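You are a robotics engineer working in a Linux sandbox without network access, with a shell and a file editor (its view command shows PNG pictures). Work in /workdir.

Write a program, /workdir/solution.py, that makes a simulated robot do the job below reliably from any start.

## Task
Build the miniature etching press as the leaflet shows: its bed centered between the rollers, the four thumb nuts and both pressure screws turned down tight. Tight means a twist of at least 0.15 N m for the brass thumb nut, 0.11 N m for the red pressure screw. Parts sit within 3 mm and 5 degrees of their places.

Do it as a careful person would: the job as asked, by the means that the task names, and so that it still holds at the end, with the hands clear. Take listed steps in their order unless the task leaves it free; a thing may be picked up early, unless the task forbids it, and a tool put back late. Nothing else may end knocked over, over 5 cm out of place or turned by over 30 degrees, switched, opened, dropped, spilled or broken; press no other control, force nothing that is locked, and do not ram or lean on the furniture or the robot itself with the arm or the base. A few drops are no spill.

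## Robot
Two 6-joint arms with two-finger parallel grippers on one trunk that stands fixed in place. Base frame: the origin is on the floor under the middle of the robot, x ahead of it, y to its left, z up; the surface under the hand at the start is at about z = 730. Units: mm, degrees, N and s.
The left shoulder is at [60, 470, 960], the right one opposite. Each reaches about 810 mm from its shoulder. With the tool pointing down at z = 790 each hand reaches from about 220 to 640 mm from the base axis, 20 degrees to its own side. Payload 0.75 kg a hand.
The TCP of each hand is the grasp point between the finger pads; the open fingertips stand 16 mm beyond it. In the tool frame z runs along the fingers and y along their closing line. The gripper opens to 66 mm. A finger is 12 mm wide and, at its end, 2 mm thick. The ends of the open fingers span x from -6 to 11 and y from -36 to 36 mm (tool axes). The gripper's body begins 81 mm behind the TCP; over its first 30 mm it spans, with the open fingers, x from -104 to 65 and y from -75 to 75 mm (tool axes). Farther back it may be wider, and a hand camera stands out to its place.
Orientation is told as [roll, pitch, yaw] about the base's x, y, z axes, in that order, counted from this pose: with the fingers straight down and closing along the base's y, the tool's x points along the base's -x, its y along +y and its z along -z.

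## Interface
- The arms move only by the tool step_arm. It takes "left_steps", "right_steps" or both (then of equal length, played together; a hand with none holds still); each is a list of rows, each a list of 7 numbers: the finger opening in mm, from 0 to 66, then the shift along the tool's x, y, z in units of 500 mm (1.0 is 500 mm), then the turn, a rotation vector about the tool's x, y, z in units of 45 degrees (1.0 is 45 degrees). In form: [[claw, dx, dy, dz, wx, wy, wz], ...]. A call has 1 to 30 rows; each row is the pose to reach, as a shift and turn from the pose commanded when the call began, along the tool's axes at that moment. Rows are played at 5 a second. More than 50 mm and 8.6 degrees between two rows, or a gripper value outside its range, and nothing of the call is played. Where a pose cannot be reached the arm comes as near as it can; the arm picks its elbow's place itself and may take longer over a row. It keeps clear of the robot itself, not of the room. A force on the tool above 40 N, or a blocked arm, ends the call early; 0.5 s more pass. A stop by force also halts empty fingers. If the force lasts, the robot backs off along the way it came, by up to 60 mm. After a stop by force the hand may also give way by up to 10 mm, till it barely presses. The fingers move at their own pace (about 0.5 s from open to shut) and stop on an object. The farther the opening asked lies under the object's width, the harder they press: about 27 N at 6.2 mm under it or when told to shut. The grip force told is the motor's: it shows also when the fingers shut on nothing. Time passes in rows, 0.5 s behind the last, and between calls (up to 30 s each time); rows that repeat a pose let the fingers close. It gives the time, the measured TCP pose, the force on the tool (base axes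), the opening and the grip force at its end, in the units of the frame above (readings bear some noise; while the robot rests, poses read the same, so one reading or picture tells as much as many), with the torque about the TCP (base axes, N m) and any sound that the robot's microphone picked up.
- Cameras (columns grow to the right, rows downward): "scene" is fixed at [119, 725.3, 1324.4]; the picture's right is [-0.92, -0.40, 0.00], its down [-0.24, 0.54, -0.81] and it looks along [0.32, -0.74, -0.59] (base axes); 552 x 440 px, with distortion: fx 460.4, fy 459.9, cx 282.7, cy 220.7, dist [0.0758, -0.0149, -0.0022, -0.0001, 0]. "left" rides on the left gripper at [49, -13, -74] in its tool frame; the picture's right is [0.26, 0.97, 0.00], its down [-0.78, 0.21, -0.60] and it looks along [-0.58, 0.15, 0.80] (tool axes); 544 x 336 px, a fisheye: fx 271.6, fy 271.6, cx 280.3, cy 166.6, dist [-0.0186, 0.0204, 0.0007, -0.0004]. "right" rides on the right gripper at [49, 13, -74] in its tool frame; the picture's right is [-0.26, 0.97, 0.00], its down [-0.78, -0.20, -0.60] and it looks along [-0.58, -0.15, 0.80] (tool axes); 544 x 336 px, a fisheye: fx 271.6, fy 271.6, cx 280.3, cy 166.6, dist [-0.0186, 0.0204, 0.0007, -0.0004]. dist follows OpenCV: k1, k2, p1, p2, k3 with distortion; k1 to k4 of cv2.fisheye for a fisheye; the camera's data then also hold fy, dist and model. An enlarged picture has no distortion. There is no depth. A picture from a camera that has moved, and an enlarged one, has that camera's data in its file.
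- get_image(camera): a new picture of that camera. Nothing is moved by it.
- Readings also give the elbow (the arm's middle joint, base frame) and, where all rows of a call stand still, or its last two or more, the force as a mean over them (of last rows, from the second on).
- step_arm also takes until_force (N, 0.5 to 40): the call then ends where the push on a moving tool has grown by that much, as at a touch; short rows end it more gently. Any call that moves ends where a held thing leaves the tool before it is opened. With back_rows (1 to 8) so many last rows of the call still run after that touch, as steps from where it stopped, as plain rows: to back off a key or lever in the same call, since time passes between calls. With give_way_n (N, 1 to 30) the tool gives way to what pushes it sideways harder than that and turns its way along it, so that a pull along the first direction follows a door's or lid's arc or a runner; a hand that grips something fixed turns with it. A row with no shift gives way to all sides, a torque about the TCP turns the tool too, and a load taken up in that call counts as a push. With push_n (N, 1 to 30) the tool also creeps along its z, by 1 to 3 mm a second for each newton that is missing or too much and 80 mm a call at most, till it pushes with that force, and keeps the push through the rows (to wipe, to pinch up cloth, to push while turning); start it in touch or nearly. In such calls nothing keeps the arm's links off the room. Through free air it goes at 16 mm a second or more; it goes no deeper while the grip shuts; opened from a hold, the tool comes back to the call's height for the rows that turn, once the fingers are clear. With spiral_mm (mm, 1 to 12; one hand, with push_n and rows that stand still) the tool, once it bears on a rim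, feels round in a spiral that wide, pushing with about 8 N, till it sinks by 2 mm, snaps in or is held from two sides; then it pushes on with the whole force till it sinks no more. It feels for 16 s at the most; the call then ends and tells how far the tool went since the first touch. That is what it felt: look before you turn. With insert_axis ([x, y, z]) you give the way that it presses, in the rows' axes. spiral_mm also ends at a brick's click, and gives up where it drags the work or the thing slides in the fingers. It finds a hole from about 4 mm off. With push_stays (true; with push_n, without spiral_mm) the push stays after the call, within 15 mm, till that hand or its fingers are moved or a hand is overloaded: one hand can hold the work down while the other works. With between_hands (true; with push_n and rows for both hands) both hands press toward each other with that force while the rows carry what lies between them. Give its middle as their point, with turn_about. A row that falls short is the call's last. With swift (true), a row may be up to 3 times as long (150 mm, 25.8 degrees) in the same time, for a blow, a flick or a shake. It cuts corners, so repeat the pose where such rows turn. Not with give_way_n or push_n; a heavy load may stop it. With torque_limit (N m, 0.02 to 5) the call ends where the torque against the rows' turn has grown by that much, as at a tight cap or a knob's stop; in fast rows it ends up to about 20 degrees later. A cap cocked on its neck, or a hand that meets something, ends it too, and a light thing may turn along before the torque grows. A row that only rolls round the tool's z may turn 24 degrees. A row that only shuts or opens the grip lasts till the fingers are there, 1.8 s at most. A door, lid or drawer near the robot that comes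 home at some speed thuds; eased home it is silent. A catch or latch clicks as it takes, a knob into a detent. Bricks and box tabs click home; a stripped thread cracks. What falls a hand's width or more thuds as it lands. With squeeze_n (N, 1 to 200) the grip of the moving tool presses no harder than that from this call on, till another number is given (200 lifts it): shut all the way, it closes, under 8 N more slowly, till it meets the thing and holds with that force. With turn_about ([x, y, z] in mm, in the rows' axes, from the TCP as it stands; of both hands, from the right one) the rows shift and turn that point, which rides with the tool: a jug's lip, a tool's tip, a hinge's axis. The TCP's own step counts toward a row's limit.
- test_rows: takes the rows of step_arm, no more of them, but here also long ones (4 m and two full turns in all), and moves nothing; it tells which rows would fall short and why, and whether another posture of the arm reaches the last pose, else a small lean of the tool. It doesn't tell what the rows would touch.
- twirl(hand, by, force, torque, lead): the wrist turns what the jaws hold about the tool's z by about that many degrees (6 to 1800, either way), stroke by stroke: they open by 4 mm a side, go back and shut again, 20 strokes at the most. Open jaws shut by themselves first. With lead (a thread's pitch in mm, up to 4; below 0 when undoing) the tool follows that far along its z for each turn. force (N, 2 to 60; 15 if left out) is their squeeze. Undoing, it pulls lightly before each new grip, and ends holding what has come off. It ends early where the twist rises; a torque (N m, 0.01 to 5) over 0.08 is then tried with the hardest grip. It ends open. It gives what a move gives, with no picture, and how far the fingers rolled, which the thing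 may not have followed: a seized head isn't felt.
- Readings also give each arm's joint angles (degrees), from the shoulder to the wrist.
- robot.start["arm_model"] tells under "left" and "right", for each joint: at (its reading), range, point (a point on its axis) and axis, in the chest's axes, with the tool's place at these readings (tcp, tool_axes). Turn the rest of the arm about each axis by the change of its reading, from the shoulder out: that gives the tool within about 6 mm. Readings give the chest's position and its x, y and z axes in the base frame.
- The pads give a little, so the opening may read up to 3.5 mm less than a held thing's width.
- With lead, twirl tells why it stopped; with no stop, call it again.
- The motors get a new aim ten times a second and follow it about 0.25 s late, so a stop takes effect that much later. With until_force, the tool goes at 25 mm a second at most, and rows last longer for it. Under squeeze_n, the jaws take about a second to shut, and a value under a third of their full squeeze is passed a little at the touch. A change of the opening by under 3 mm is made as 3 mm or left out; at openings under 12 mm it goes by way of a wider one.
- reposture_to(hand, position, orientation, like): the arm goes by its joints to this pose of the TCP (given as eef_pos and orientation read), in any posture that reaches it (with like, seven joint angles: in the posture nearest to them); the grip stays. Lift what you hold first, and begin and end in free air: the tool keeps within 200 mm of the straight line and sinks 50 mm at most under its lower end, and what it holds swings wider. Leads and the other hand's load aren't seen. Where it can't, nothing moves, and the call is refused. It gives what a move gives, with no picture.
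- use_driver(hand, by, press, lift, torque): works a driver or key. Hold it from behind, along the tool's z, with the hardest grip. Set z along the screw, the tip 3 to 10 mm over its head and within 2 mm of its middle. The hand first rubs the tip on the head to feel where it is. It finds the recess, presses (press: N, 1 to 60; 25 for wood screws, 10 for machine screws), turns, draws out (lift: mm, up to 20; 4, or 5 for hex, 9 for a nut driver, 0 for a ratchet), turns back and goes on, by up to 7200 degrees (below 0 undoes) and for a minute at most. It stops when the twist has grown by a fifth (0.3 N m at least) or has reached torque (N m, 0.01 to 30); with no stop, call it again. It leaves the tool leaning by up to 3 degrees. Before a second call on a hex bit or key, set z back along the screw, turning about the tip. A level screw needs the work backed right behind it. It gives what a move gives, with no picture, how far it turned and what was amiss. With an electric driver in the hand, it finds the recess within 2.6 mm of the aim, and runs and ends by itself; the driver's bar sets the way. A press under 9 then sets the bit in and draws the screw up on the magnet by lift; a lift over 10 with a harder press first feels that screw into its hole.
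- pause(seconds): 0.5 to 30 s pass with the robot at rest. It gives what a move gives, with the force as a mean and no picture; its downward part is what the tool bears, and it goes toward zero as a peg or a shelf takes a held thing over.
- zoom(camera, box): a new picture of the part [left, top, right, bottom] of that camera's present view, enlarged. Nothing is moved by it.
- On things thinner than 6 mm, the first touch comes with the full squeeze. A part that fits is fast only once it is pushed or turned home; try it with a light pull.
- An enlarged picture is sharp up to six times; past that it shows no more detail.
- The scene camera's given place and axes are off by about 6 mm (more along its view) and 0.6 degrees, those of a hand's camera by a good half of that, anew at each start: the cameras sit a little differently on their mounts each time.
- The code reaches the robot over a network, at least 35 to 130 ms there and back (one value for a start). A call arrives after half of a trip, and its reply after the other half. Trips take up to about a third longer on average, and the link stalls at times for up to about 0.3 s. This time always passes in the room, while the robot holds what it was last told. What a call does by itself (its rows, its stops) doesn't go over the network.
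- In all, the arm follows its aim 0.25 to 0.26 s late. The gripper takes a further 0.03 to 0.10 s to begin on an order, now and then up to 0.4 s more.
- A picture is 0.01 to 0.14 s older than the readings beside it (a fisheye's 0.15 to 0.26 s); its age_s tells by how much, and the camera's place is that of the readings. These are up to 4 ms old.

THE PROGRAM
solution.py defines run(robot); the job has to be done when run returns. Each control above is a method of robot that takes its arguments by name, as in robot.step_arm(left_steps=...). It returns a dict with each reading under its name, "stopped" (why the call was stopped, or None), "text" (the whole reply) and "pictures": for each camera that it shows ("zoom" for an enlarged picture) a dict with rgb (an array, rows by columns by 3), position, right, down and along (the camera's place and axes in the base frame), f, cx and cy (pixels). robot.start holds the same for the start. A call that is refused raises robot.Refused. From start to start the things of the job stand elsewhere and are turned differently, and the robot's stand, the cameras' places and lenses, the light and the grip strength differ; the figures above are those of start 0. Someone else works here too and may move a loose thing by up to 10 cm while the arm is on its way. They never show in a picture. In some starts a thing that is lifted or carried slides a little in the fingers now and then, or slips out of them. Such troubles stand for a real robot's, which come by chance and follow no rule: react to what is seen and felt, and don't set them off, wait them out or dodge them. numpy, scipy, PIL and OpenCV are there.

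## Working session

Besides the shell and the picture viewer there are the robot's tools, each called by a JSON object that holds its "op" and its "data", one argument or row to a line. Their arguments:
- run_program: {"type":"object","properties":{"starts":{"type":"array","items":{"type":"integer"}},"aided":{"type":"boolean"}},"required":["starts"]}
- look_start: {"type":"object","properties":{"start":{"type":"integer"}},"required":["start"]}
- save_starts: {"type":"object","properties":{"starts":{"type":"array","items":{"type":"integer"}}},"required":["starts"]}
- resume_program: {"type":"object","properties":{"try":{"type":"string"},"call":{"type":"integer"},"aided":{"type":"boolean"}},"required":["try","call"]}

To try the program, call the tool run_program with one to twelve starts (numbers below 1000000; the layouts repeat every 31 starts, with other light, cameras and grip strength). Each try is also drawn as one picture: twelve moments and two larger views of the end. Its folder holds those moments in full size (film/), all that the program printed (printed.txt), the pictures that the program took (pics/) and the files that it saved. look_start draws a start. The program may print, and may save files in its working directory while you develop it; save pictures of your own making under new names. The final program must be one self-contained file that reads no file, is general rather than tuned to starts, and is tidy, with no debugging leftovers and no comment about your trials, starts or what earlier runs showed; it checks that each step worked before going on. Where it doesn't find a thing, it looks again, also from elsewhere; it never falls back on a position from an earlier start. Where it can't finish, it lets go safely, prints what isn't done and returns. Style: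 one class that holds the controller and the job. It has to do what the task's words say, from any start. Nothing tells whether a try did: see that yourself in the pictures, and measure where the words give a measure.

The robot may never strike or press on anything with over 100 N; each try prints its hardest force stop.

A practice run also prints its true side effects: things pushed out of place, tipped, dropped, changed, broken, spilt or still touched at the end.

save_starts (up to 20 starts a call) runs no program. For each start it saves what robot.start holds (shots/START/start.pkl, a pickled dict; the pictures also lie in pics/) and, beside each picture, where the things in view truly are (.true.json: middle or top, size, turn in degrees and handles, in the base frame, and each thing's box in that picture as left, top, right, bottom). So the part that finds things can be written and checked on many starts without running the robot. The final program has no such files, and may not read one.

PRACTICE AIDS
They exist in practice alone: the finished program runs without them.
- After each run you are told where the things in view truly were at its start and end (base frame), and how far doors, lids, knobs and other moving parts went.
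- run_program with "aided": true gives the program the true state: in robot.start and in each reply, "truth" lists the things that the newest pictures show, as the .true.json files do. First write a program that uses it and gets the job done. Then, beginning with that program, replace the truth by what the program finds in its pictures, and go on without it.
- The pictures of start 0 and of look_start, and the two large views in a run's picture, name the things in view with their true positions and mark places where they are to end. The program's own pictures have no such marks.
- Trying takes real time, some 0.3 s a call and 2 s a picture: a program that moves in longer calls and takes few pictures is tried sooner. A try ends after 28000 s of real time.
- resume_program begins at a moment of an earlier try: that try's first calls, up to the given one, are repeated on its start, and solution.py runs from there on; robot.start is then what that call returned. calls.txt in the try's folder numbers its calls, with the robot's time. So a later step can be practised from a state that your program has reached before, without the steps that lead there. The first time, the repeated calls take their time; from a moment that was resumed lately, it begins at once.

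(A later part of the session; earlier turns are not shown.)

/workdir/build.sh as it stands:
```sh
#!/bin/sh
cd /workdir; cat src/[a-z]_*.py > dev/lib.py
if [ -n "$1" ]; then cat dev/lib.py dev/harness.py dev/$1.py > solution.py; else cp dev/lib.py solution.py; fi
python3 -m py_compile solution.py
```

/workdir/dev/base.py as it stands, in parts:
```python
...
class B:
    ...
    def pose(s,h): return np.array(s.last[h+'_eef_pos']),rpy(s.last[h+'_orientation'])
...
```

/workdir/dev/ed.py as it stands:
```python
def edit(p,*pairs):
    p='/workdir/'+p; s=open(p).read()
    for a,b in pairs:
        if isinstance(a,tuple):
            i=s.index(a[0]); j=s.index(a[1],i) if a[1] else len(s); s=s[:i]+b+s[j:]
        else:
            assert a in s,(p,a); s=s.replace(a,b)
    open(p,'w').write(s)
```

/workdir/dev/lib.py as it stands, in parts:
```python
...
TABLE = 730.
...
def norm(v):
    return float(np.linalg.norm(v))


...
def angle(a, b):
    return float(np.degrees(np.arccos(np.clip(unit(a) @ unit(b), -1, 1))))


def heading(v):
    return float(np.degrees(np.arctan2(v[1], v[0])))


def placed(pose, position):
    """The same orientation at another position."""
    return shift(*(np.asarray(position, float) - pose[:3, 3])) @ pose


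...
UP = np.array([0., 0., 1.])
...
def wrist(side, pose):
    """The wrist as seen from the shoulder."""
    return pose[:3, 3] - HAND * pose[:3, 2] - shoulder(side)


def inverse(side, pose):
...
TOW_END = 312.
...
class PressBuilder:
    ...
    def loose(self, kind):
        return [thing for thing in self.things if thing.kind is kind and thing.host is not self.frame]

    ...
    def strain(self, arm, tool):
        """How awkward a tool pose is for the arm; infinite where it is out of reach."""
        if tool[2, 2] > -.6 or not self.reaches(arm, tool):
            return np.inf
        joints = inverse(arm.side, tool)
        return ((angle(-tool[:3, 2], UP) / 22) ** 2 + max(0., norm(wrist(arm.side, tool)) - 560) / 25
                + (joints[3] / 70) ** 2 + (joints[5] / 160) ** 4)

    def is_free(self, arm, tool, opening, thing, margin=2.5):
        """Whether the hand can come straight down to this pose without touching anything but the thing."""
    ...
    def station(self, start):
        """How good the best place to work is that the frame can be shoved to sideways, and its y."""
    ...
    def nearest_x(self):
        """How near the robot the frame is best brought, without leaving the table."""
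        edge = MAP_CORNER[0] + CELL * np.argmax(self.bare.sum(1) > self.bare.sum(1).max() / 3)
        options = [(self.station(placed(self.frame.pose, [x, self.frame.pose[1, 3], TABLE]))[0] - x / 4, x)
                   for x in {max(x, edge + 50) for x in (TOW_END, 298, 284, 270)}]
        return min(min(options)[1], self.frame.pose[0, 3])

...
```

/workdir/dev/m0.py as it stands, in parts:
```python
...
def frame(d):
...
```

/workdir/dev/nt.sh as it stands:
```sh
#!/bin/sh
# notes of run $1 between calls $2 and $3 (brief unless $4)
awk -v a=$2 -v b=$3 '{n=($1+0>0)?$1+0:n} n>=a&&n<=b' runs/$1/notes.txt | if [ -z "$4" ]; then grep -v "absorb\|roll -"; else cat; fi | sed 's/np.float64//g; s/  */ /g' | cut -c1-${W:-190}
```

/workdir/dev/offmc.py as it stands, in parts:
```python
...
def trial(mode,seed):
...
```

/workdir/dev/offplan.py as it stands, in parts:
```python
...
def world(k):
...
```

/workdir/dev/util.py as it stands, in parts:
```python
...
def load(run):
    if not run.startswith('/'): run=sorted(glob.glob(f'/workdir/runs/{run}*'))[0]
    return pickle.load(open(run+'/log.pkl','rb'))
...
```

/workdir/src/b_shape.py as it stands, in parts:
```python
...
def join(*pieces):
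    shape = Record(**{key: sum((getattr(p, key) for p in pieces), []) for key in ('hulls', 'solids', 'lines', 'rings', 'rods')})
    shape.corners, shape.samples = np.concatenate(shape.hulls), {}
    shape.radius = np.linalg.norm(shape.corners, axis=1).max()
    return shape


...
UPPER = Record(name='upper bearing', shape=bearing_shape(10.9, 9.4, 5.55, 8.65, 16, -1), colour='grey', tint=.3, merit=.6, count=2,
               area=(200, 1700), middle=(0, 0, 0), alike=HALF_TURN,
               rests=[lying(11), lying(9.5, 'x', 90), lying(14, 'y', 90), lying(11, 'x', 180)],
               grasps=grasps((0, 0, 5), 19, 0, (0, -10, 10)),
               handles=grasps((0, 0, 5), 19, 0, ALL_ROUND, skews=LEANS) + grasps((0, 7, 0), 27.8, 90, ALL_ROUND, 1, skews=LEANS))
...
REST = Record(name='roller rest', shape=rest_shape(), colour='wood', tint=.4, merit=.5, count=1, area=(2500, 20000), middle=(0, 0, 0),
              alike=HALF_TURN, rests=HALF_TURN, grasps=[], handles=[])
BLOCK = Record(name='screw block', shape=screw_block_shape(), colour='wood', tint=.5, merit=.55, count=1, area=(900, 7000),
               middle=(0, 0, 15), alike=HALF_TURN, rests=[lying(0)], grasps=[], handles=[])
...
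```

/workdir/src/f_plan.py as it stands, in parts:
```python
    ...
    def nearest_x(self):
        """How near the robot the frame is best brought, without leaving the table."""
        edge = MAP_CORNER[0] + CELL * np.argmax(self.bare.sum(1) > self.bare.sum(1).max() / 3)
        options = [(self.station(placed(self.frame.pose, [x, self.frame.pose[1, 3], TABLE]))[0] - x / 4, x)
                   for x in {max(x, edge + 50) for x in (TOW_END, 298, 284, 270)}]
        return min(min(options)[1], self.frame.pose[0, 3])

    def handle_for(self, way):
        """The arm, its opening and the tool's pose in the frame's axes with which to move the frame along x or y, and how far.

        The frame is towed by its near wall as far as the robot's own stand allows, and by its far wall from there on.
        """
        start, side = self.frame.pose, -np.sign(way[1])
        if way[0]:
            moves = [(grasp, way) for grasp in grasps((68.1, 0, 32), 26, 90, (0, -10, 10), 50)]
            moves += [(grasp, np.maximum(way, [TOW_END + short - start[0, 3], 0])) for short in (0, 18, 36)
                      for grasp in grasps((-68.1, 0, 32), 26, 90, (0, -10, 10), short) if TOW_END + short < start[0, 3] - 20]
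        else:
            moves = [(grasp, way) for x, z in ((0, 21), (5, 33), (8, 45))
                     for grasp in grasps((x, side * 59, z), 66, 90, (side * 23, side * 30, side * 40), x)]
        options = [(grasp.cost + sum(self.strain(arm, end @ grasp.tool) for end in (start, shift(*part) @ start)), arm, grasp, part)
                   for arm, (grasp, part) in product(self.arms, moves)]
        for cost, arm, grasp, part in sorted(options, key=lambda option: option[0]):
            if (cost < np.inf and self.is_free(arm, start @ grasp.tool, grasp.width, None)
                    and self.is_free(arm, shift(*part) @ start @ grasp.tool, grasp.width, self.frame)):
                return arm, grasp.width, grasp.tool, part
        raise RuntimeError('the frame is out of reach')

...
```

```bash
cd /workdir; cat > dev/frames.py <<'E'
import sys,pickle,glob,numpy as np
for d in sorted(sum((glob.glob('/workdir/runs/%s_*'%r) for r in sys.argv[1:]),[])):
    try:
        f=open(d+'/log.pkl','rb'); L=[]
        while True:
            try: L.append(pickle.load(f))
            except EOFError: break
    except Exception as e: print(d,e); continue
    if len(L)==1: L=L[0]
    print(d,len(L),type(L[0]), L[0].keys() if isinstance(L[0],dict) else [type(x) for x in L[0]])
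    break
E
python3 dev/frames.py 052
```

```text
/workdir/runs/052_start155 1101 <class 'tuple'> [<class 'int'>, <class 'str'>, <class 'dict'>, <class 'dict'>, <class 'dict'>]
```

```bash
cd /workdir; cat > dev/frames.py <<'E'
import sys,pickle,glob,re,numpy as np
np.set_printoptions(precision=0,suppress=True)
for d in sorted(sum((glob.glob('/workdir/runs/%s_*'%r) for r in sys.argv[1:]),[])):
    try: L=pickle.load(open(d+'/log.pkl','rb'))
    except Exception as e: print(d,e); continue
    F=[]
    for n,name,kw,r,st in L:
        tr=r.get('truth')
        if tr:
            tr=sum(tr.values(),[]) if isinstance(tr,dict) else tr
            for t in tr:
                if 'frame' in t['name']: F.append((n,*t['centre'][:2],t['yaw']+90,*st['belief'][12:])); break
    F=np.array(F); N=open(d+'/notes.txt',errors='ignore').read()
    ms=[int(x) for x in re.findall(r'^(\d+) frame at',N,re.M)]
    k=int(d.split('start')[1]); 
    print(d[14:],'L%d'%(k%31),F[0,1:3],*['->%s'%F[F[:,0]>=m][0,1:4] for m in ms],'end',F[-1,1:4],'bel',F[-1,4:6],'minx',F[:,1].min())
E
python3 dev/frames.py 045 046 052
```

```text
/workdir/runs/045_start110 [Errno 2] No such file or directory: '/workdir/runs/045_start110/log.pkl'
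/workdir/runs/045_start112 [Errno 2] No such file or directory: '/workdir/runs/045_start112/log.pkl'
/workdir/runs/045_start62 [Errno 2] No such file or directory: '/workdir/runs/045_start62/log.pkl'
/workdir/runs/045_start64 [Errno 2] No such file or directory: '/workdir/runs/045_start64/log.pkl'
/workdir/runs/045_start65 [Errno 2] No such file or directory: '/workdir/runs/045_start65/log.pkl'
/workdir/runs/045_start66 [Errno 2] No such file or directory: '/workdir/runs/045_start66/log.pkl'
/workdir/runs/045_start68 [Errno 2] No such file or directory: '/workdir/runs/045_start68/log.pkl'
/workdir/runs/045_start69 [Errno 2] No such file or directory: '/workdir/runs/045_start69/log.pkl'
/workdir/runs/045_start70 [Errno 2] No such file or directory: '/workdir/runs/045_start70/log.pkl'
/workdir/runs/045_start74 [Errno 2] No such file or directory: '/workdir/runs/045_start74/log.pkl'
/workdir/runs/045_start75 [Errno 2] No such file or directory: '/workdir/runs/045_start75/log.pkl'
/workdir/runs/045_start78 [Errno 2] No such file or directory: '/workdir/runs/045_start78/log.pkl'
/workdir/runs/046_start100 [Errno 2] No such file or directory: '/workdir/runs/046_start100/log.pkl'
/workdir/runs/046_start102 [Errno 2] No such file or directory: '/workdir/runs/046_start102/log.pkl'
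/workdir/runs/046_start103 [Errno 2] No such file or directory: '/workdir/runs/046_start103/log.pkl'
/workdir/runs/046_start104 [Errno 2] No such file or directory: '/workdir/runs/046_start104/log.pkl'
/workdir/runs/046_start107 [Errno 2] No such file or directory: '/workdir/runs/046_start107/log.pkl'
/workdir/runs/046_start108 [Errno 2] No such file or directory: '/workdir/runs/046_start108/log.pkl'
/workdir/runs/046_start109 [Errno 2] No such file or directory: '/workdir/runs/046_start109/log.pkl'
/workdir/runs/046_start111 [Errno 2] No such file or directory: '/workdir/runs/046_start111/log.pkl'
/workdir/runs/046_start93 [Errno 2] No such file or directory: '/workdir/runs/046_start93/log.pkl'
/workdir/runs/046_start94 [Errno 2] No such file or directory: '/workdir/runs/046_start94/log.pkl'
/workdir/runs/046_start96 [Errno 2] No such file or directory: '/workdir/runs/046_start96/log.pkl'
/workdir/runs/046_start98 [Errno 2] No such file or directory: '/workdir/runs/046_start98/log.pkl'
052_start155 L0 [515.  30.] ->[318.  32.   3.] ->[323. -16.   4.] end [320. -20.   4.] bel [328. -17.] minx 318.0
052_start158 L3 [ 515. -120.] ->[337.  -9.  -4.] end [318. -20. -10.] bel [317. -18.] minx 318.0
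052_start164 L9 [515.  30.] ->[319.  27.   3.] ->[322. -11.   4.] end [317. -10.   6.] bel [331. -13.] minx 317.0
052_start174 L19 [515.  80.] ->[314.  77.   1.] ->[321. -13.   3.] end [315. -15.   4.] bel [315. -12.] minx 314.0
052_start22 L22 [415.  80.] ->[312.  82.   2.] ->[272.  81.   3.] ->[275.  38.   4.] end [274.  37.   6.] bel [275.  38.] minx 272.0
052_start45 L14 [415.  80.] ->[312.  81.   2.] ->[285.  82.   4.] ->[294.  -6.   5.] end [293.  -6.   7.] bel [292.  -5.] minx 285.0
052_start49 L18 [415.  80.] ->[310.  79.   2.] ->[282.  78.   4.] ->[290.  -7.   5.] end [289.  -7.   6.] bel [291.  -6.] minx 282.0
052_start51 L20 [465.  80.] ->[302.  80.   2.] ->[272.  74.   2.] ->[279.  -5.   4.] end [277. -12.   5.] bel [285.  -7.] minx 272.0
052_start52 L21 [415.  80.] ->[315.  81.   2.] ->[304.  85.   4.] ->[314. -12.   5.] end [313. -13.   6.] bel [311.  -9.] minx 304.0
052_start53 L22 [415.  80.] ->[313.  81.   2.] ->[273.  79.   4.] ->[278.  37.   5.] end [276.  36.   6.] bel [275.  38.] minx 273.0
052_start54 L23 [465. 130.] ->[313. 131.   1.] ->[300. 134.   3.] ->[315. -12.   5.] end [314. -14.   6.] bel [314.  -8.] minx 300.0
052_start84 L22 [415.  80.] ->[312.  81.   2.] ->[267.  79.   4.] ->[271.  35.   4.] end [269.  36.   6.] bel [269.  38.] minx 267.0
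```

```bash
cd /workdir; ./build.sh; cd dev; cat > stat.py <<'E'
import sys; sys.argv,args=sys.argv[:1],sys.argv[1:]
from offplan import *
for k in map(int,args) if args else range(24):
    s=world(k)
    o=[(x,)+tuple(np.round(s.station(placed(s.frame.pose,[x,s.frame.pose[1,3],TABLE])))) for x in (330,312,298,284,270)]
    print(k,s.middle,'rest',s.loose(REST)[0].pose[:2,3],'%.0f'%heading(s.loose(REST)[0].pose[:2,0]),'block',s.loose(BLOCK)[0].pose[:2,3],' '.join('%d:(%d,y%d)'%a for a in o),'->',s.nearest_x(),flush=True)
E
mv stat.py stations.py; python3 stations.py
```

```text
0 [515  30] rest [ 598. -165.] 12 block [ 474. -245.] 330:(597,y-14) 312:(588,y-14) 298:(582,y-14) 284:(582,y-10) 270:(582,y-2) -> 326.0
1 [515.  30.] rest [ 614. -163.] 8 block [ 488. -268.] 330:(597,y-14) 312:(588,y-14) 298:(582,y-14) 284:(582,y-10) 270:(582,y-2) -> 326.0
2 [465. -70.] rest [ 511. -250.] 10 block [ 525. -406.] 330:(598,y-14) 312:(589,y-14) 298:(583,y-14) 284:(583,y-18) 270:(582,y-26) -> 298
3 [ 515 -120] rest [ 620. -315.] 5 block [ 488. -456.] 330:(600,y-16) 312:(592,y-16) 298:(586,y-16) 284:(585,y-20) 270:(585,y-24) -> 326.0
4 [415  30] rest [ 440. -139.] -33 block [ 446. -326.] 330:(626,y22) 312:(598,y-2) 298:(582,y-14) 284:(582,y-10) 270:(582,y-2) -> 298
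5 [465  80] rest [ 546. -114.] 5 block [ 430. -262.] 330:(599,y-16) 312:(591,y-16) 298:(586,y-16) 284:(584,y-8) 270:(584,y0) -> 298
6 [515.  30.] rest [ 529. -141.] 17 block [ 484. -297.] 330:(597,y-14) 312:(588,y-14) 298:(582,y-14) 284:(582,y-10) 270:(582,y-2) -> 326.0
7 [515. -20.] rest [ 606. -215.] 0 block [ 493. -332.] 330:(592,y-20) 312:(584,y-20) 298:(578,y-20) 284:(574,y-20) 270:(574,y-20) -> 326.0
8 [465  80] rest [ 557. -122.] 2 block [ 480. -286.] 330:(599,y-16) 312:(591,y-16) 298:(586,y-16) 284:(584,y-8) 270:(584,y0) -> 298
9 [515.  30.] rest [ 610. -192.] -5 block [ 492. -280.] 330:(597,y-14) 312:(588,y-14) 298:(582,y-14) 284:(582,y-10) 270:(582,y-2) -> 326.0
10 [465. -70.] rest [ 535. -235.] -9 block [ 436. -394.] 330:(598,y-14) 312:(589,y-14) 298:(583,y-14) 284:(583,y-18) 270:(582,y-26) -> 298
11 [515 -20] rest [ 512. -187.] 25 block [ 490. -375.] 330:(592,y-20) 312:(584,y-20) 298:(578,y-20) 284:(574,y-20) 270:(574,y-20) -> 326.0
12 [415. -20.] rest [ 480. -213.] -16 block [ 458. -398.] 330:(592,y-20) 312:(584,y-20) 298:(578,y-20) 284:(574,y-20) 270:(574,y-20) -> 284
13 [415 -20] rest [ 491. -189.] 9 block [ 490. -361.] 330:(592,y-20) 312:(584,y-20) 298:(578,y-20) 284:(574,y-20) 270:(574,y-20) -> 284
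14 [415  80] rest [ 450. -100.] -3 block [ 484. -254.] 330:(640,y36) 312:(632,y36) 298:(626,y36) 284:(584,y-8) 270:(584,y0) -> 284
15 [465.  80.] rest [534. -99.] 12 block [ 536. -272.] 330:(599,y-16) 312:(591,y-16) 298:(586,y-16) 284:(584,y-8) 270:(584,y0) -> 298
16 [515 -20] rest [ 526. -178.] 13 block [ 478. -362.] 330:(592,y-20) 312:(584,y-20) 298:(578,y-20) 284:(574,y-20) 270:(574,y-20) -> 326.0
17 [465.  30.] rest [ 547. -161.] 0 block [ 446. -346.] 330:(597,y-14) 312:(588,y-14) 298:(582,y-14) 284:(582,y-10) 270:(582,y-2) -> 298
18 [415.  80.] rest [475. -82.] 27 block [ 458. -280.] 330:(637,y32) 312:(622,y24) 298:(609,y16) 284:(584,y-8) 270:(584,y0) -> 284
19 [515.  80.] rest [ 606. -118.] -7 block [ 469. -293.] 330:(599,y-16) 312:(591,y-16) 298:(586,y-16) 284:(584,y-8) 270:(584,y0) -> 326.0
20 [465.  80.] rest [539. -90.] -14 block [ 499. -342.] 330:(599,y-16) 312:(591,y-16) 298:(586,y-16) 284:(584,y-8) 270:(584,y0) -> 298
21 [415.  80.] rest [ 479. -146.] 0 block [ 493. -345.] 330:(599,y-16) 312:(591,y-16) 298:(586,y-16) 284:(584,y-8) 270:(584,y0) -> 298
22 [415.  80.] rest [405. -81.] 11 block [ 493. -252.] 330:(657,y56) 312:(645,y52) 298:(636,y48) 284:(630,y48) 270:(621,y44) -> 270
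23 [465. 130.] rest [536. -29.] 13 block [ 502. -234.] 330:(602,y-14) 312:(593,y-14) 298:(587,y-14) 284:(587,y-10) 270:(587,y-2) -> 298
```

View /workdir/runs/052_start84/film.png

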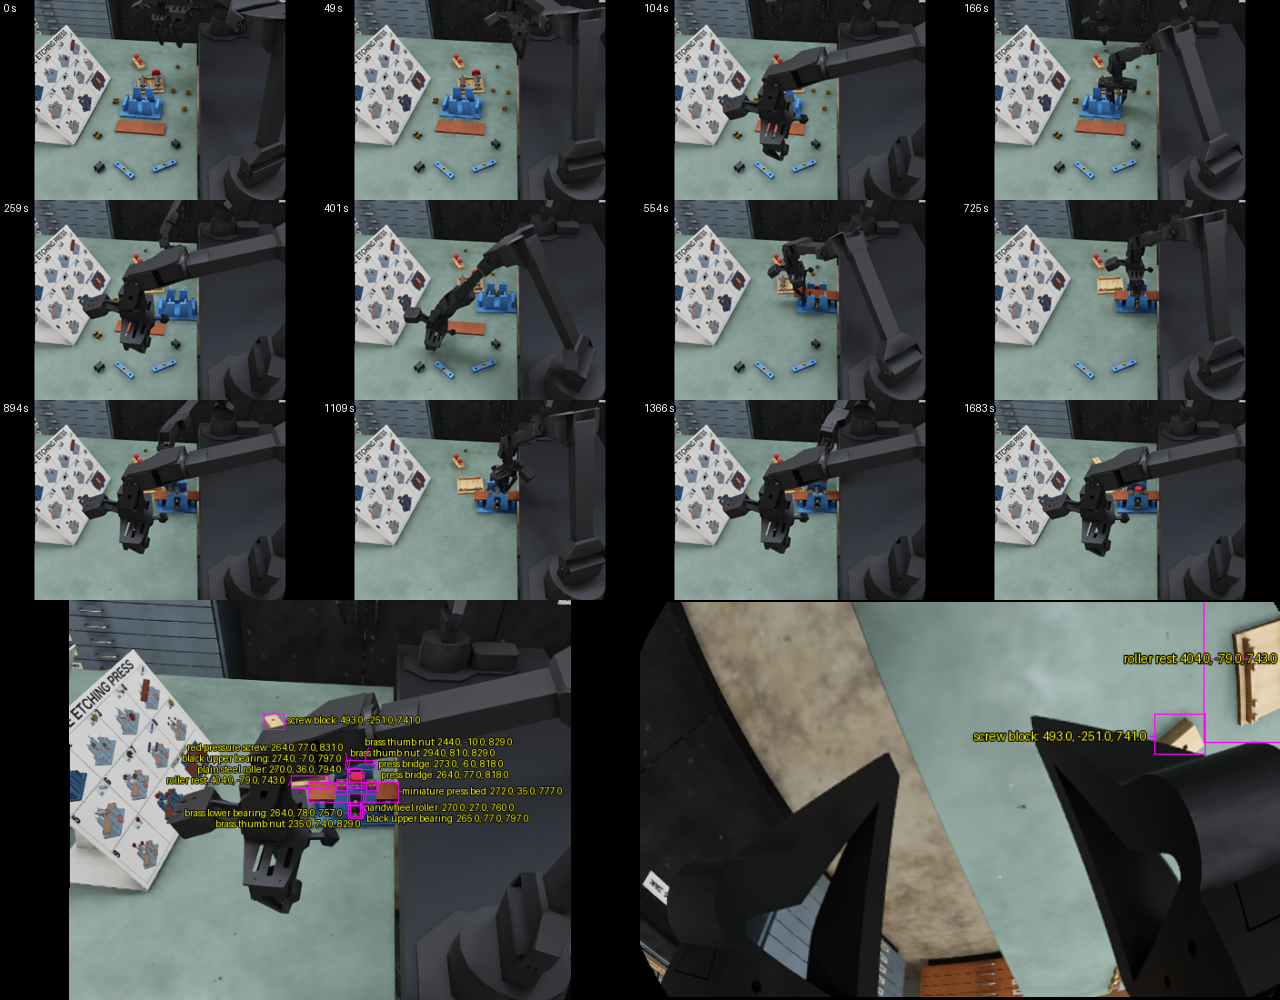

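```bash
cd /workdir; python3 - <<'E'
exec(open('dev/ed.py').read())
edit('src/f_plan.py',(("        options = [(self.station(placed(","    def handle_for"),"        return max(TOW_END, edge + 50)\n\n"),
 ('"""How near the robot the frame is best brought, without leaving the table."""','"""How near the robot the frame can be brought, staying on the table and with room for the bed."""'))
E
./build.sh
cd dev; (python3 offmc.py plain 0 48 > /tmp/mc1.txt 2>&1 &) ; cd ..; W=230 dev/nt.sh 052_start158 800 822 all
```

```text
800 see_seated True s0.77 thumb nut [-30.24 41.94 100.75] tilt 0.2
802 hop err [ 2.46 -0.32 2.34] [-0.12 -0.67 -0.29] droop [-0.22 0.15 0.45 -0.03 0.12 0.09]
803 see frame s0.75 n255 t0.95 b0.00 [ 1.25 -0.41 -0.29 -0.49 -0.35 0.37]
803 absorb left frame score 0.75 chi 2.6 inn [ 1.26 -0.56 -0.29 -0.49 -0.35 0.27] [-0.47 -0.67 0.48 1.73 0.47 -1.79] [330.16 -12.01 -3.08]
804 see_seated True s0.71 thumb nut [-29.77 41.89 100.55] tilt 0.4
805 hop err [ 0.51 -1.44 -1.3 ] [-0.1 -0.23 -0.09] droop [-0.18 0.29 0.36 -0.08 -0.07 0.19]
806 see frame s0.78 n251 t0.96 b0.00 [-0.02 -0.28 0.02 -0.37 -0.34 -0.01]
806 absorb left frame score 0.78 chi 1.6 inn [ 0.08 -0.35 0.02 -0.37 -0.34 0.06] [-0.5 -0.58 0.31 1.75 0.67 -1.86] [330.07 -11.94 -3.15]
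807 see_seated True s0.73 thumb nut [-29.5 41.84 100.88] tilt 0.8
808 hop err [ 0.2 -2.45 0.66] [0.25 0.01 0.18] droop [-0.17 0.54 -0.17 0.09 0.23 0.04]
809 see frame s0.75 n251 t0.94 b0.00 [ 0.41 -0.45 -0.57 -0.3 -0.29 0.08]
809 absorb left frame score 0.75 chi 1.4 inn [ 0.36 -0.45 -0.57 -0.3 -0.29 0.07] [-0.51 -0.55 0.22 1.77 0.82 -1.91] [330.12 -11.94 -3.13]
810 see_seated True s0.72 thumb nut [-28.97 40.9 102.17] tilt 0.8
811 sink 10.9 short -0.7 moved [ -0.51 1.37 -11.6 ] F [1.8, -0.5, 3.0]
812 roll 144 op 14 () 0.08 t 1157 tip [-29.68 41.89 98.94] left 1 F [1.6, -3.3, 5.6] Mz 0.17 w 18.6 12.1 
813 roll -299 op 33 () t 1161 tip [-31.14 41.86 95.77] left 298 F [0.3, 1.2, 0.9] Mz -0.11 w 32.6 0.0 
814 see_seated True s0.71 thumb nut [-29.44 40.9 100.88] tilt 0.5
815 roll 298 op 14 () 0.08 t 1167 tip [-21.96 46.58 95.45] left 42 F [0.4, -0.9, -3.0] Mz 0.21 w 14.4 1.4 stopped in row 13 (left hand): the held thing left the tool; the commanded pose is now the measured one
817 rise 40 [-0.97 -0.21 45.24]
821 NOT SEEN frame s0.43 n272 t0.62 b0.00 [-15.3 -10.73 -3.52 -0.6 -0.2 -3.18]
821 see frame s0.76 n262 t0.87 b0.00 [-11.55 -5.27 -0.41 0.14 -0.46 0.62]
821 absorb left frame score 0.76 chi 3.5 inn [-1.12 -2.15 -0.41 0.13 -0.47 -0.61] [-0.98 -0.57 0.19 2.14 1.03 -1.86] [319.22 -12.57 -11.9 ]
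821 absorb left frame score 0.76 chi 3.5 inn [-1.12 -2.15 -0.41 0.13 -0.47 -0.61] [-0.98 -0.57 0.19 2.14 1.03 -1.86] [319.22 -12.57 -11.9 ]
822 see_seated True s0.71 thumb nut [-29.15 41.9 101.26] tilt 0.4
```

```bash
cd /workdir; W=200 dev/nt.sh 052_start164 718 745 all | grep -v absorb
```

```text
718 see_seated True s0.66 thumb nut [-30.62 42.31 101.2 ] tilt 0.5
719 roll 298 op 14 () 0.08 t 1032 tip [-30.46 41.69 98.55] left 2 F [2.2, -3.1, 0.1] Mz 0.13 w 18.2 18.1 
720 roll -298 op 33 () t 1036 tip [-31.2 42.9 98.71] left 298 F [-1.1, 2.3, 0.0] Mz -0.05 w 32.2 0.1 
721 see_seated True s0.67 thumb nut [-30.47 41.99 100.47] tilt 0.6
722 roll 298 op 14 () 0.08 t 1042 tip [-32.51 40.92 98.57] left 54 F [-0.4, 0.8, -0.7] Mz -0.21 w 18.5 19.0 stopped in row 13 (left hand): the torque grew by the amount asked; the commanded pose is no
723 roll -246 op 33 () t 1045 tip [-32.98 40.97 98.77] left 300 F [-0.9, 0.6, 0.2] Mz -0.04 w 32.5 0.1 
724 see_seated True s0.66 thumb nut [-30.46 40.92 99.86] tilt 0.3
725 roll 6 op 33 (4,) t 1046 tip [-32.53 40.19 98.6 ] left 295 F [0.5, -1.9, -0.9] Mz 0.07 w 32.5 0.0 
726 roll 6 op 33 (4,) t 1048 tip [-32.75 39.94 98.65] left 288 F [1.8, -4.7, 0.1] Mz 0.1 w 32.5 0.1 
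727 roll 6 op 33 (4,) t 1049 tip [-33.05 41.46 98.78] left 283 F [-0.7, 1.1, -0.3] Mz 0.11 w 32.5 0.0 
728 roll 6 op 0 (4,) t 1050 tip [-32.22 39.91 98.65] left 277 F [0.4, -2.4, 0.0] Mz 0.1 w 18.2 33.4 
729 roll 6 op 0 (4,) t 1051 tip [-32.21 40.25 98.61] left 271 F [-0.5, 1.4, 0.0] Mz 0.21 w 18.2 33.1 
730 roll 6 op 0 (4,) t 1052 tip [-32.44 40.12 98.65] left 265 F [0.5, -2.0, -0.5] Mz 0.3 w 18.2 32.6 
731 roll 6 op 0 (4,) t 1054 tip [-33.19 39.65 98.57] left 259 F [0.2, -2.2, -0.5] Mz 0.32 w 18.2 32.7 
732 roll 6 op 0 (4,) t 1055 tip [-37.13 37.7 99.19] left 253 F [-3.7, 3.2, 1.1] Mz 0.08 w 15.7 33.3 
733 roll 6 op 0 (4,) t 1056 tip [-38.43 37.24 99.23] left 247 F [-4.8, 3.7, 0.4] Mz 0.1 w 14.8 33.2 
734 STOP stopped in row 3 (left hand): the held thing left the tool; the commanded pose is now the measured one
734 roll 6 op 0 (4,) t 1058 tip [-43.63 35.91 99.62] left 241 F [-0.9, 2.0, -0.9] Mz 0.0 w 0.0 23.0 stopped in row 3 (left hand): the held thing left the tool; the commanded pose is now the measured o
735 roll 6 op 0 (4,) t 1059 tip [-44.04 36.47 99.7 ] left 235 F [-2.2, 3.6, -0.4] Mz 0.08 w 0.0 23.1 
736 roll 6 op 0 (4,) t 1060 tip [-44.15 36.27 99.6 ] left 229 F [-1.0, 1.0, 0.3] Mz 0.04 w 0.0 22.9 
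737 tighten True thumb nut 0 idle [0.07 0.1 0.11] [ 0.01 0.12 0.21 0.23 -0.01 0.01 -0.09 -0.01 -0.05]
738 rise 40 [ 0. -0.11 47.09]
739 see frame s0.85 n215 t0.89 b0.00 [-1.67 1.01 1.77 0.12 -0.15 0.65]
740 see_seated True s0.72 thumb nut [-30.36 42.33 98.82] tilt 0.2
740 seated 1 thumb nut [-0.36 0.33 -0.28] 0.2 TRUE [-30.5 41.8 97. ]
740 ==== MARK screw_on thumb nut t 1063.5
740 -- take right thumb nut [ 458.02 -458.45 737. ] cost 0.0 tilt 0 t 1063.5
745 see thumb nut s0.85 n212 t1.00 b0.00 [-2.87 -1.6 4.08 -0.97 -0.01 -0.19]
```

```bash
cd /workdir; W=170 dev/nt.sh 052_start158 775 800 all | grep -v "absorb\|see frame"; echo ...;  W=170 dev/nt.sh 052_start158 822 875 all | grep -v "absorb\|see frame\|hop err"; cat /tmp/mc1.txt | cut -c1-150
```

```text
775 roll -299 op 33 () t 1079 tip [-29.53 39.13 98.28] left 298 F [1.0, 2.0, 1.0] Mz -0.1 w 32.6 0.1 
776 see_seated True s0.68 thumb nut [-29.79 41.17 104.77] tilt 0.7
777 roll 298 op 14 () 0.08 t 1085 tip [-30.49 39.73 97.77] left 2 F [-1.1, 0.7, -0.2] Mz 0.17 w 18.6 13.1 
778 roll -298 op 33 () t 1089 tip [-29.6 37.77 97.32] left 298 F [1.1, 2.6, 0.1] Mz -0.09 w 32.6 0.0 
779 see_seated True s0.72 thumb nut [-30.07 40.64 103.92] tilt 0.8
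780 roll 298 op 14 () 0.08 t 1094 tip [-31.07 38.2 97.22] left 1 F [-0.3, 1.4, -0.9] Mz 0.13 w 18.6 12.8 
781 roll -299 op 33 () t 1098 tip [-28.81 37.38 98.02] left 299 F [-0.4, 2.3, -0.2] Mz -0.09 w 32.6 0.2 
782 see_seated True s0.71 thumb nut [-31.21 39.23 103.47] tilt 0.5
783 roll 299 op 14 () 0.08 t 1104 tip [-31.68 39.29 97.49] left 2 F [-1.7, -1.3, 0.0] Mz 0.15 w 18.4 12.3 
784 roll -298 op 33 () t 1107 tip [-29.27 37.41 96.81] left 299 F [0.3, 0.7, -0.8] Mz -0.11 w 32.4 0.1 
785 see_seated True s0.71 thumb nut [-31.13 39.53 102.14] tilt 0.6
786 roll 299 op 14 () 0.08 t 1113 tip [-31.48 38.9 96.7 ] left 1 F [-1.0, 2.5, 0.7] Mz 0.09 w 18.6 12.1 
787 roll -299 op 33 () t 1116 tip [-29.64 36.7 96.45] left 299 F [-2.4, -4.9, -0.1] Mz -0.09 w 32.6 0.0 
788 see_seated True s0.75 thumb nut [-31.44 39.76 101.26] tilt 0.6
789 roll 299 op 14 () 0.08 t 1122 tip [-31.6 39.19 96.7 ] left 1 F [0.5, 3.0, 0.0] Mz 0.16 w 18.4 11.8 
790 roll -299 op 33 () t 1126 tip [-30.46 35.18 94.18] left 299 F [-2.1, -2.8, -1.3] Mz -0.12 w 32.4 0.0 
791 see_seated True s0.70 thumb nut [-31.79 39.35 100.59] tilt 0.5
793 rise 40 [-1.09 0.05 41.11]
800 see_seated True s0.77 thumb nut [-30.24 41.94 100.75] tilt 0.2
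...
822 see_seated True s0.71 thumb nut [-29.15 41.9 101.26] tilt 0.4
826 see_seated True s0.71 thumb nut [-29.24 41.84 100.28] tilt 0.7
829 see_seated True s0.70 thumb nut [-29.16 41.86 100.36] tilt 0.8
832 see_seated True s0.71 thumb nut [-29.21 41.85 100.32] tilt 0.7
834 sink 11.2 short -1.4 moved [ 0.23 -0.32 -12.68] F [0.5, 0.5, 2.2]
835 roll 152 op 14 () 0.08 t 1192 tip [-29.21 42.11 96.77] left 149 F [-1.5, 1.9, -1.7] Mz -0.15 w 19.2 13.8 stopped in row 2 (left hand): the torque grew by the amount a
836 roll -151 op 33 () t 1195 tip [-29.51 41.96 96.78] left 300 F [-0.1, 0.3, -0.3] Mz -0.07 w 33.0 0.0 
837 see_seated True s0.70 thumb nut [-29.27 41.44 100.48] tilt 0.4
838 roll 6 op 33 (4,) t 1196 tip [-29.82 42.2 96.8 ] left 295 F [-2.9, 4.6, -0.3] Mz 0.07 w 33.0 0.1 
839 roll 6 op 33 (4,) t 1197 tip [-28.86 41.46 96.78] left 289 F [0.0, -0.7, -0.1] Mz 0.15 w 33.0 0.0 
840 roll 6 op 33 (4,) t 1198 tip [-28.33 41.15 96.76] left 283 F [1.2, -3.0, -0.1] Mz 0.06 w 33.0 0.1 
841 roll 6 op 0 (4,) t 1200 tip [-28.91 41.35 96.77] left 277 F [-1.1, 2.1, -0.7] Mz 0.22 w 18.8 21.4 
842 roll 6 op 0 (4,) t 1201 tip [-28.84 41.47 96.77] left 271 F [-1.3, 1.3, 0.2] Mz 0.15 w 18.4 22.3 
843 roll 6 op 0 (4,) t 1202 tip [-28.77 41.72 96.76] left 266 F [0.6, -1.9, 0.1] Mz 0.26 w 18.4 21.7 
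844 roll 6 op 0 (4,) t 1203 tip [-29.04 40.99 96.77] left 260 F [-1.2, -0.2, -0.5] Mz 0.3 w 18.4 22.4 
845 roll 6 op 0 (4,) t 1205 tip [-29.62 40.18 97. ] left 253 F [0.3, -2.9, 0.1] Mz 0.29 w 18.6 22.2 
846 roll 6 op 0 (4,) t 1206 tip [-30.59 39.79 96.81] left 247 F [-1.4, 0.2, 0.0] Mz 0.11 w 18.6 22.0 
847 roll 6 op 0 (4,) t 1207 tip [-31.8 39.53 96.82] left 241 F [-3.5, 3.6, 1.0] Mz 0.16 w 18.4 21.8 
848 roll 6 op 0 (4,) t 1208 tip [-32.7 39.12 96.95] left 235 F [-2.6, 0.6, -1.4] Mz 0.21 w 18.0 21.6 
849 tighten True thumb nut 0 idle [0.07 0.15 0.06] [0.13 0.06 0.17 0.21 0.2 0.02 0.07 0.12]
850 rise 40 [ 0.75 -0.52 46.14]
852 see_seated True s0.75 thumb nut [-30.25 42.06 99.31] tilt 0.4
852 seated 1 thumb nut [-0.25 0.06 0.21] 0.4 TRUE [-30.5 42.6 97. ]
852 ==== MARK screw_on thumb nut t 1211.3
852 -- take right thumb nut [ 373.15 -435.65 737. ] cost 0.0 tilt 0 t 1211.3
858 see thumb nut s0.83 n211 t1.00 b0.00 [ 4.65 6.93 2.27 0.31 -0.01 -0.2 ]
861 see thumb nut s0.65 n430 t0.99 b0.00 [ 0.33 -0.84 -0.44 1.04 1.26 -6.26]
863 see thumb nut s0.69 n427 t1.00 b0.00 [ 0.06 -0.04 -0.31 0.55 0.53 -0.74]
865 see thumb nut s0.69 n429 t1.00 b0.00 [ 0.21 -0.03 -0.43 0.36 0.33 -2.43]
866 sink 11.2 short -1.6 moved [ -1.04 -0.33 -12.83] F [-5.8, 0.6, 2.4]
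868 rise 40 [ 2.03 -0.35 39.88]
869 held thumb nut s0.72 n357 change [ 1.86 0.01 -0.21 0.28 -0.11 0. ] pos [-0.59 0.01 13.75] w 18.8
869 -- insert right thumb nut [ 30. -42. 99.1] t 1234.7
873 held thumb nut s0.72 n354 change [-0.02 -0.02 -0.06 -0.01 0.22 -0. ] pos [-0.56 -0.01 13.81] w 18.8
0 L0 9s [325. -16.   2.] r:lower(387,-50)c0.0 t0 A(400,-340,739 t0) FRAME l->[326.  30.] FRAME l->[329. -15.] r:lower(400,-340)c0.0 t0 r497 t0 l:lower
```

```bash
cd /workdir; sed -n 120,175p dev/harness.py; cat dev/full.py; sleep 300; cut -c1-220 /tmp/mc1.txt | sed 's/ r:.*FRAME/ ..FRAME/' | cut -c1-100; grep -c . /tmp/mc1.txt; grep '!!!!' /tmp/mc1.txt
```

```text
    def tighten(s, arm, kind, opening):
        s.tw = []; r = super().tighten(arm, kind, opening)
        s.note(s.n, 'tighten', r, kind.name, opening, 'idle', np.array(s.tw[:3]), np.array(s.tw[3:]) - np.mean(s.tw[:3])); return r
    def twist_by(s, arm, degrees):
        r = super().twist_by(arm, degrees); s.tw.append(r); return r
    def mark(s, name):
        state = {k: v for k, v in s.__dict__.items() if k not in ('robot', 'log', 'reading')}
        class Pk(pickle.Pickler):
            def persistent_id(self, o): return IDS.get(id(o))
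        with open('state_%d.pkl' % s.n, 'wb') as f: Pk(f).dump(state)
        s.note(s.n, '==== MARK', name, 't', s.reading['t'])
    def restore(s, path):
        class Un(pickle.Unpickler):
            def persistent_load(self, k): return NAMED[k]
        s.__dict__.update(Un(open(path, 'rb')).load()); s.log = []
NAMED = {k.name: k for k in KINDS}; NAMED.update({'seat%d' % i: t for i, t in enumerate(LAID + SCREWED + HOLES)}); IDS = {id(v): k for k, v in NAMED.items()}
def run(robot):
    s=Dev(robot)
    try: s.build()
    finally: s.save()
0 L0 9s [325. -16.   2.] ..FRAME l->[329. -15.] r:lower(400,-340)c0.0 t0 r497 t0 l:lower(623,229)c1.
1 L1 7s [329. -16.   4.] ..FRAME l->[325. -16.] l:lower(387,208)c1.5 t10 r583 t10 l:lower(529,379)c0
2 L2 8s [312. -14.   2.] ..FRAME r->[311. -16.] l:lower(308,102)c0.9 t10 r574 t10 l:lower(427,202)c0
3 L3 8s [342. -16.   0.] FRAME r->[ 326. -120.] l:upper(363,18)c0.1 t0 A(420,260,741 t0) FRAME r->[3
4 L4 13s [315.  -1.   3.] FRAME l->[312.  30.] ..FRAME l->[311.  -2.] l:lower(563,248)c0.7 t10 r565 
5 L5 12s [322. -14.   1.] FRAME l->[312.  80.] ..FRAME l->[311. -14.] l:lower(320,248)c1.1 t10 r575 
6 L6 10s [339. -13.   5.] ..FRAME l->[328. -14.] l:lower(341,293)c1.5 t10 r584 t10 l:lower(643,247)c
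7 L7 10s [326. -16.   1.] FRAME r->[326. -20.] l:lower(426,87)c1.2 t10 r581 t10 l:lower(595,275)c0.5
8 L8 11s [320. -12.   4.] l:bridg(318,46)c0.0 t0 A(460,460,735 t0) l:lower(324,129)c0.2 t0 A(520,400
9 L9 10s [326. -17.   5.] l:bridg(354,102)c0.0 t0 A(400,400,735 t0) ..FRAME l->[327. -13.] r:lower(4
10 L10 9s [314. -17.   2.] l:bridg(328,42)c0.0 t0 A(420,220,735 t0) ..FRAME r->[314. -15.] r:lower(5
11 L11 13s [327. -20.   3.] ..FRAME r->[326. -20.] l:lower(519,220)c1.4 t10 r587 t10 l:lower(603,187
12 L12 13s [319. -16.   3.] ..FRAME r->[311. -16.] l:lower(271,84)c1.2 t10 r580 t10 l:lower(500,340)
13 L13 11s [316. -20.   1.] ..FRAME r->[312. -20.] l:lower(374,266)c1.2 t10 r580 t10 l:lower(546,-9)
14 L14 17s [311.  39.   2.] ..FRAME l->[312.  34.] r:lower(562,-19)c6.2 t30 A(440,-340,739 t0) r:low
15 L15 10s [321. -15.   5.] l:upper(295,69)c0.0 t0 A(520,440,741 t0) ..FRAME l->[313. -14.] l:lower(
16 L16 11s [327. -21.  -1.] ..FRAME r->[326. -20.] r:lower(400,-360)c0.0 t0 r493 t0 l:lower(442,264)
17 L17 8s [313. -17.  -3.] l:upper(332,78)c0.0 t0 A(520,420,741 t0) FRAME l->[312.  30.] ..FRAME l->
18 L18 12s [328.  16.   7.] l:upper(275,174)c0.0 t0 A(520,460,741 t0) FRAME l->[312.  80.] ..FRAME l
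19 L19 10s [332. -15.   5.] l:bridg(354,158)c0.1 t0 A(440,460,735 t0) ..FRAME l->[327. -14.] l:lower
20 L20 10s [318. -15.   1.] FRAME l->[312.  80.] ..FRAME l->[310. -15.] l:lower(574,241)c1.1 t10 r57
21 L21 17s [318. -14.   3.] FRAME l->[312.  80.] ..FRAME l->[310. -15.] r:lower(380,-300)c0.0
22 L22 15s [313.  53.   4.] ..FRAME l->[314.  52.] l:lower(553,251)c0.0 t0 r532 t0 l:lower(538,53)c3
23 L23 11s [321. -16.   3.] FRAME l->[312. 130.] r:thumb(383,-19)c0.0 t0 A(380,-180,737 t0) r:thumb(
24 L0 9s [325. -14.   6.] ..FRAME l->[327. -14.] r:lower(400,-340)c0.0 t0 r500 t0 l:lower(623,229)c1
25 L1 5s [338. -17.   8.] ..FRAME l->[330. -16.] l:lower(387,208)c1.7 t10 r590 t10 l:lower(529,379)c
26 L2 8s [319. -15.   6.] ..FRAME r->[312. -15.] l:lower(308,102)c1.2 t10 r581 t10 l:lower(427,202)c
27 L3 8s [322. -18.  -1.] FRAME r->[ 326. -120.] l:upper(363,18)c0.1 t0 A(420,260,741 t0) FRAME r->[
28 L4 14s [313.   0.   2.] FRAME l->[312.  30.] ..FRAME l->[312.  -2.] l:lower(563,248)c0.6 t0 r577 
29
25 L1 5s [338. -17.   8.] r:thumb(388,-21)c0.0 t0 A(420,-360,737 t0) FRAME l->[348.  30.] FRAME r->[326.  28.] FRAME l->[330. -16.] l:lower(387,208)c1.7 t10 r590 t10 l:lower(529,379)c0.0 t0 r528 t0 r:handw(580,-168)c0.5 t10 r531 t0 l:bed(537,205)c0.5 t10 r534 t10 r:plain(648,-158)c2.3 t30 r536 t0 l:upper(406,282)c1.9 t10 r593 t10 (the upper bearing is out of reach) (the upper bearing is out of reach) (the upper bearing is out of reach) !!!! the upper bearing is out of reach
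```

```bash
cd /workdir; grep "^1 L1" /tmp/mc1.txt; cd dev; python3 - <<'E'
import sys; sys.argv=['x','plain','0','0']
from offmc import *
k,s=trial('plain',25)
np.set_printoptions(precision=1)
print(s.belief)
t=s.loose(UPPER)[0]; print(t.pose[:3,3],heading(t.pose[:2,0]))
for o in s.things: 
    if norm((o.pose-t.pose)[:2,3])<200: print(o.kind.name,o.pose[:3,3])
R=[]
for arm in s.arms:
    for g in t.kind.handles:
        for turn in t.kind.alike:
            tool=t.pose@turn@g.tool
            if tool[2,2]<-.5: R.append((norm(wrist(arm.side,tool)),arm.name,round(angle(-tool[:3,2],UP)),s.strain(arm,tool),s.is_free(arm,tool,g.width+14,t),inverse(arm.side,tool)))
R.sort(key=lambda r:r[0])
for r in R[:20]: print(r)
E
```

```text
1 L1 7s [329. -16.   4.] r:thumb(388,-21)c0.0 t0 A(420,-360,737 t0) FRAME l->[326.  30.] FRAME l->[325. -16.] l:lower(387,208)c1.5 t10 r583 t10 l:lower(529,379)c0.0 t0 r524 t0 r:handw(580,-168)c0.5 t10 r528 t0 l:bed(537,205)c0.5 t10 r526 t10 r:plain(648,-158)c2.3 t30 r532 t0 l:upper(406,282)c1.6 t10 r586 t10 l:upper(739,252)c18.0 t50 A(440,380,741 t0) l:upper(440,380)c0.0 t0 r528 t0 l:bridg(560,136)c2.1 t10 r588 t10 l:bridg(659,422)c5.0 t10 A(400,200,735 t0) l:bridg(400,200)c0.0 t0 r527 t0 r:thumb(429,-98)c1.1 t0 r589 t0 Lturn r:thumb(503,-137)c0.0 t0 r557 t0 r:thumb(420,-360)c0.0 t0 r523 t0 r:thumb(371,-202)c0.0 t0 r488 t0 r:press(485,-294)c0.0 t0 r509 t0 r:press(490,-243)c0.5 t0 r576 t0 Lturn
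[ -2.5  -1.7  -1.    6.1   0.6   1.2   0.1   0.2   1.9   6.1   3.    1.  337.7 -16.8   7.6]
[739. 252. 741.] 123.00000000000001
upper bearing [739. 252. 741.]
bridge [659. 422. 735.]
(549.5493119901549, 'left', 60, inf, False, array([11.2, 65.5, 61.1, 99.6, 22.5, 66. ]))
(551.4195829320802, 'left', 60, inf, True, array([  11.3,   65.2,   60.3,   97.1,   22.2, -111.2]))
(563.0970030567094, 'left', 50, inf, True, array([ 12.1,  65.2,  54.7,  56.7,  22.7, 108.8]))
(563.0970030567094, 'left', 50, inf, True, array([ 12.1,  65.2,  54.7,  56.7,  22.7, 108.8]))
(565.8688973369395, 'left', 60, inf, False, array([ 28.2,  69.6,  53.2, -83.3,  35.1, -74.6]))
(566.3357194490266, 'left', 50, inf, True, array([ 12.3,  65.4,  53. ,  53.8,  23.4, -67.9]))
(566.3357194490266, 'left', 50, inf, True, array([ 12.3,  65.4,  53. ,  53.8,  23.4, -67.9]))
(566.7665350606493, 'left', 60, inf, False, array([ 8.3, 69.3, 52.7, 83.1, 33.1, 76.4]))
(567.2266151467676, 'left', 60, inf, False, array([ 28. ,  69.3,  52.5, -81.9,  35. , 103.7]))
(568.275379094362, 'left', 60, inf, True, array([   8.5,   69. ,   51.9,   81.6,   33. , -101.7]))
(576.2857886067887, 'left', 50, inf, True, array([  26.8,   69.1,   47.3,  -57.4,   35.6, -100. ]))
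(578.0559464912991, 'left', 50, inf, False, array([  9.6,  69.2,  46.2,  55.5,  34.4, 103.6]))
(578.0559464912991, 'left', 50, inf, False, array([  9.6,  69.2,  46.2,  55.5,  34.4, 103.6]))
(578.8933039270468, 'left', 50, inf, True, array([ 26.5,  69.4,  45.7, -55.8,  36.1,  77.8]))
(580.827966161974, 'left', 50, inf, True, array([  9.9,  69.5,  44.4,  53.7,  35. , -74. ]))
(580.827966161974, 'left', 50, inf, True, array([  9.9,  69.5,  44.4,  53.7,  35. , -74. ]))
(583.7611552107458, 'left', 40, inf, True, array([ 13.2,  68.3,  42.4,  27. ,  34.8, 138.6]))
(583.7611552107459, 'left', 40, inf, True, array([ 13.2,  68.3,  42.4,  27. ,  34.8, 138.6]))
(586.9982898293537, 'left', 50, inf, True, array([  25.9,   72.6,   40. ,  -52.9,   37.1, -106. ]))
(588.1518995397712, 'left', 40, inf, True, array([ 13.4,  69.4,  39.1,  25.5,  36.6, -39.5]))
```

```bash
cd /workdir; python3 - <<'E'
import pickle
s=pickle.load(open('shots/0/start.pkl','rb'))
m=s['arm_model']['left']
print(m.keys() if isinstance(m,dict) else '')
for k,v in m.items():
    print(k,v)
E
grep -a -h "out of reach\|short by" runs/05[0-2]_*/notes.txt | cut -c1-200 | head
```

```text
dict_keys(['at', 'range', 'point', 'axis', 'slides', 'tcp', 'tool_axes'])
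at [60.84, 19.92, 0.0, 59.96, 0.08, 101.5, 60.57]
range [[-175.0, 175.0], [-104.0, 70.0], [0.0, 0.0], [2.0, 178.0], [-175.0, 175.0], [-105.0, 126.0], [-175.0, 175.0]]
point [[60.0, 470.0, -48.1], [60.0, 470.0, 0.0], [60.0, 470.0, 0.0], [137.1, 331.8, 261.8], [233.0, 159.9, 296.9], [281.0, 73.9, 314.5], [279.6, 76.1, 209.7]]
axis [[0.0, 0.0, -1.0], [0.8733, 0.4873, 0.0], [0.0, 0.0, 0.0], [0.8733, 0.4873, 0.0], [-0.4797, 0.8597, -0.1757], [0.8734, 0.4871, -0.0013], [0.0129, -0.0204, 0.9997]]
slides [False, False, False, False, False, False, False]
tcp [278.5, 78.0, 114.8]
tool_axes [[-0.9999, 0.0041, 0.0122], [0.0043, 0.9998, 0.0204], [-0.0121, 0.0204, -0.9997]]
100 !!!! FAILED RuntimeError('a pose was out of reach') t 115.3 ['<lambda>', 'tumble', 'travel', 'swing', 'reposture', 'glide', 'play', 'follow']
449 !!!! FAILED RuntimeError('a pose was out of reach') t 598.1 ['<lambda>', 'stand', 'relay', 'put_aside', 'put_aside', 'travel', 'swing', 'reposture', 'glide', 'play', 'follow']
155 !!!! FAILED RuntimeError('a pose was out of reach') t 190.8 ['<lambda>', 'stand', 'look_for', 'travel', 'swing', 'glide', 'play', 'follow']
365 !!!! FAILED RuntimeError('a pose was out of reach') t 487.1 ['<lambda>', 'tumble', 'travel', 'swing', 'glide', 'play', 'follow']
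372 !!!! FAILED RuntimeError('a pose was out of reach') t 475.0 ['<lambda>', 'stand', 'relay', 'put_aside', 'put_aside', 'travel', 'swing', 'reposture', 'glide', 'play', 'follow']
826 !!!! FAILED RuntimeError('a pose was out of reach') t 1111.2 ['<lambda>', 'stand', 'look_for', 'travel', 'swing', 'glide', 'play', 'follow']
899 !!!! FAILED RuntimeError('a pose was out of reach') t 1205.8 ['<lambda>', 'stand', 'look_for', 'travel', 'swing', 'glide', 'play', 'follow']
899 #### GAVE UP bridge a pose was out of reach
108 !!!! FAILED RuntimeError('a pose was out of reach') t 113.2 ['<lambda>', 'tumble', 'travel', 'swing', 'glide', 'play', 'follow']
196 !!!! FAILED RuntimeError('a pose was out of reach') t 231.0 ['<lambda>', 'stand', 'look_for', 'travel', 'swing', 'glide', 'play', 'follow']
```

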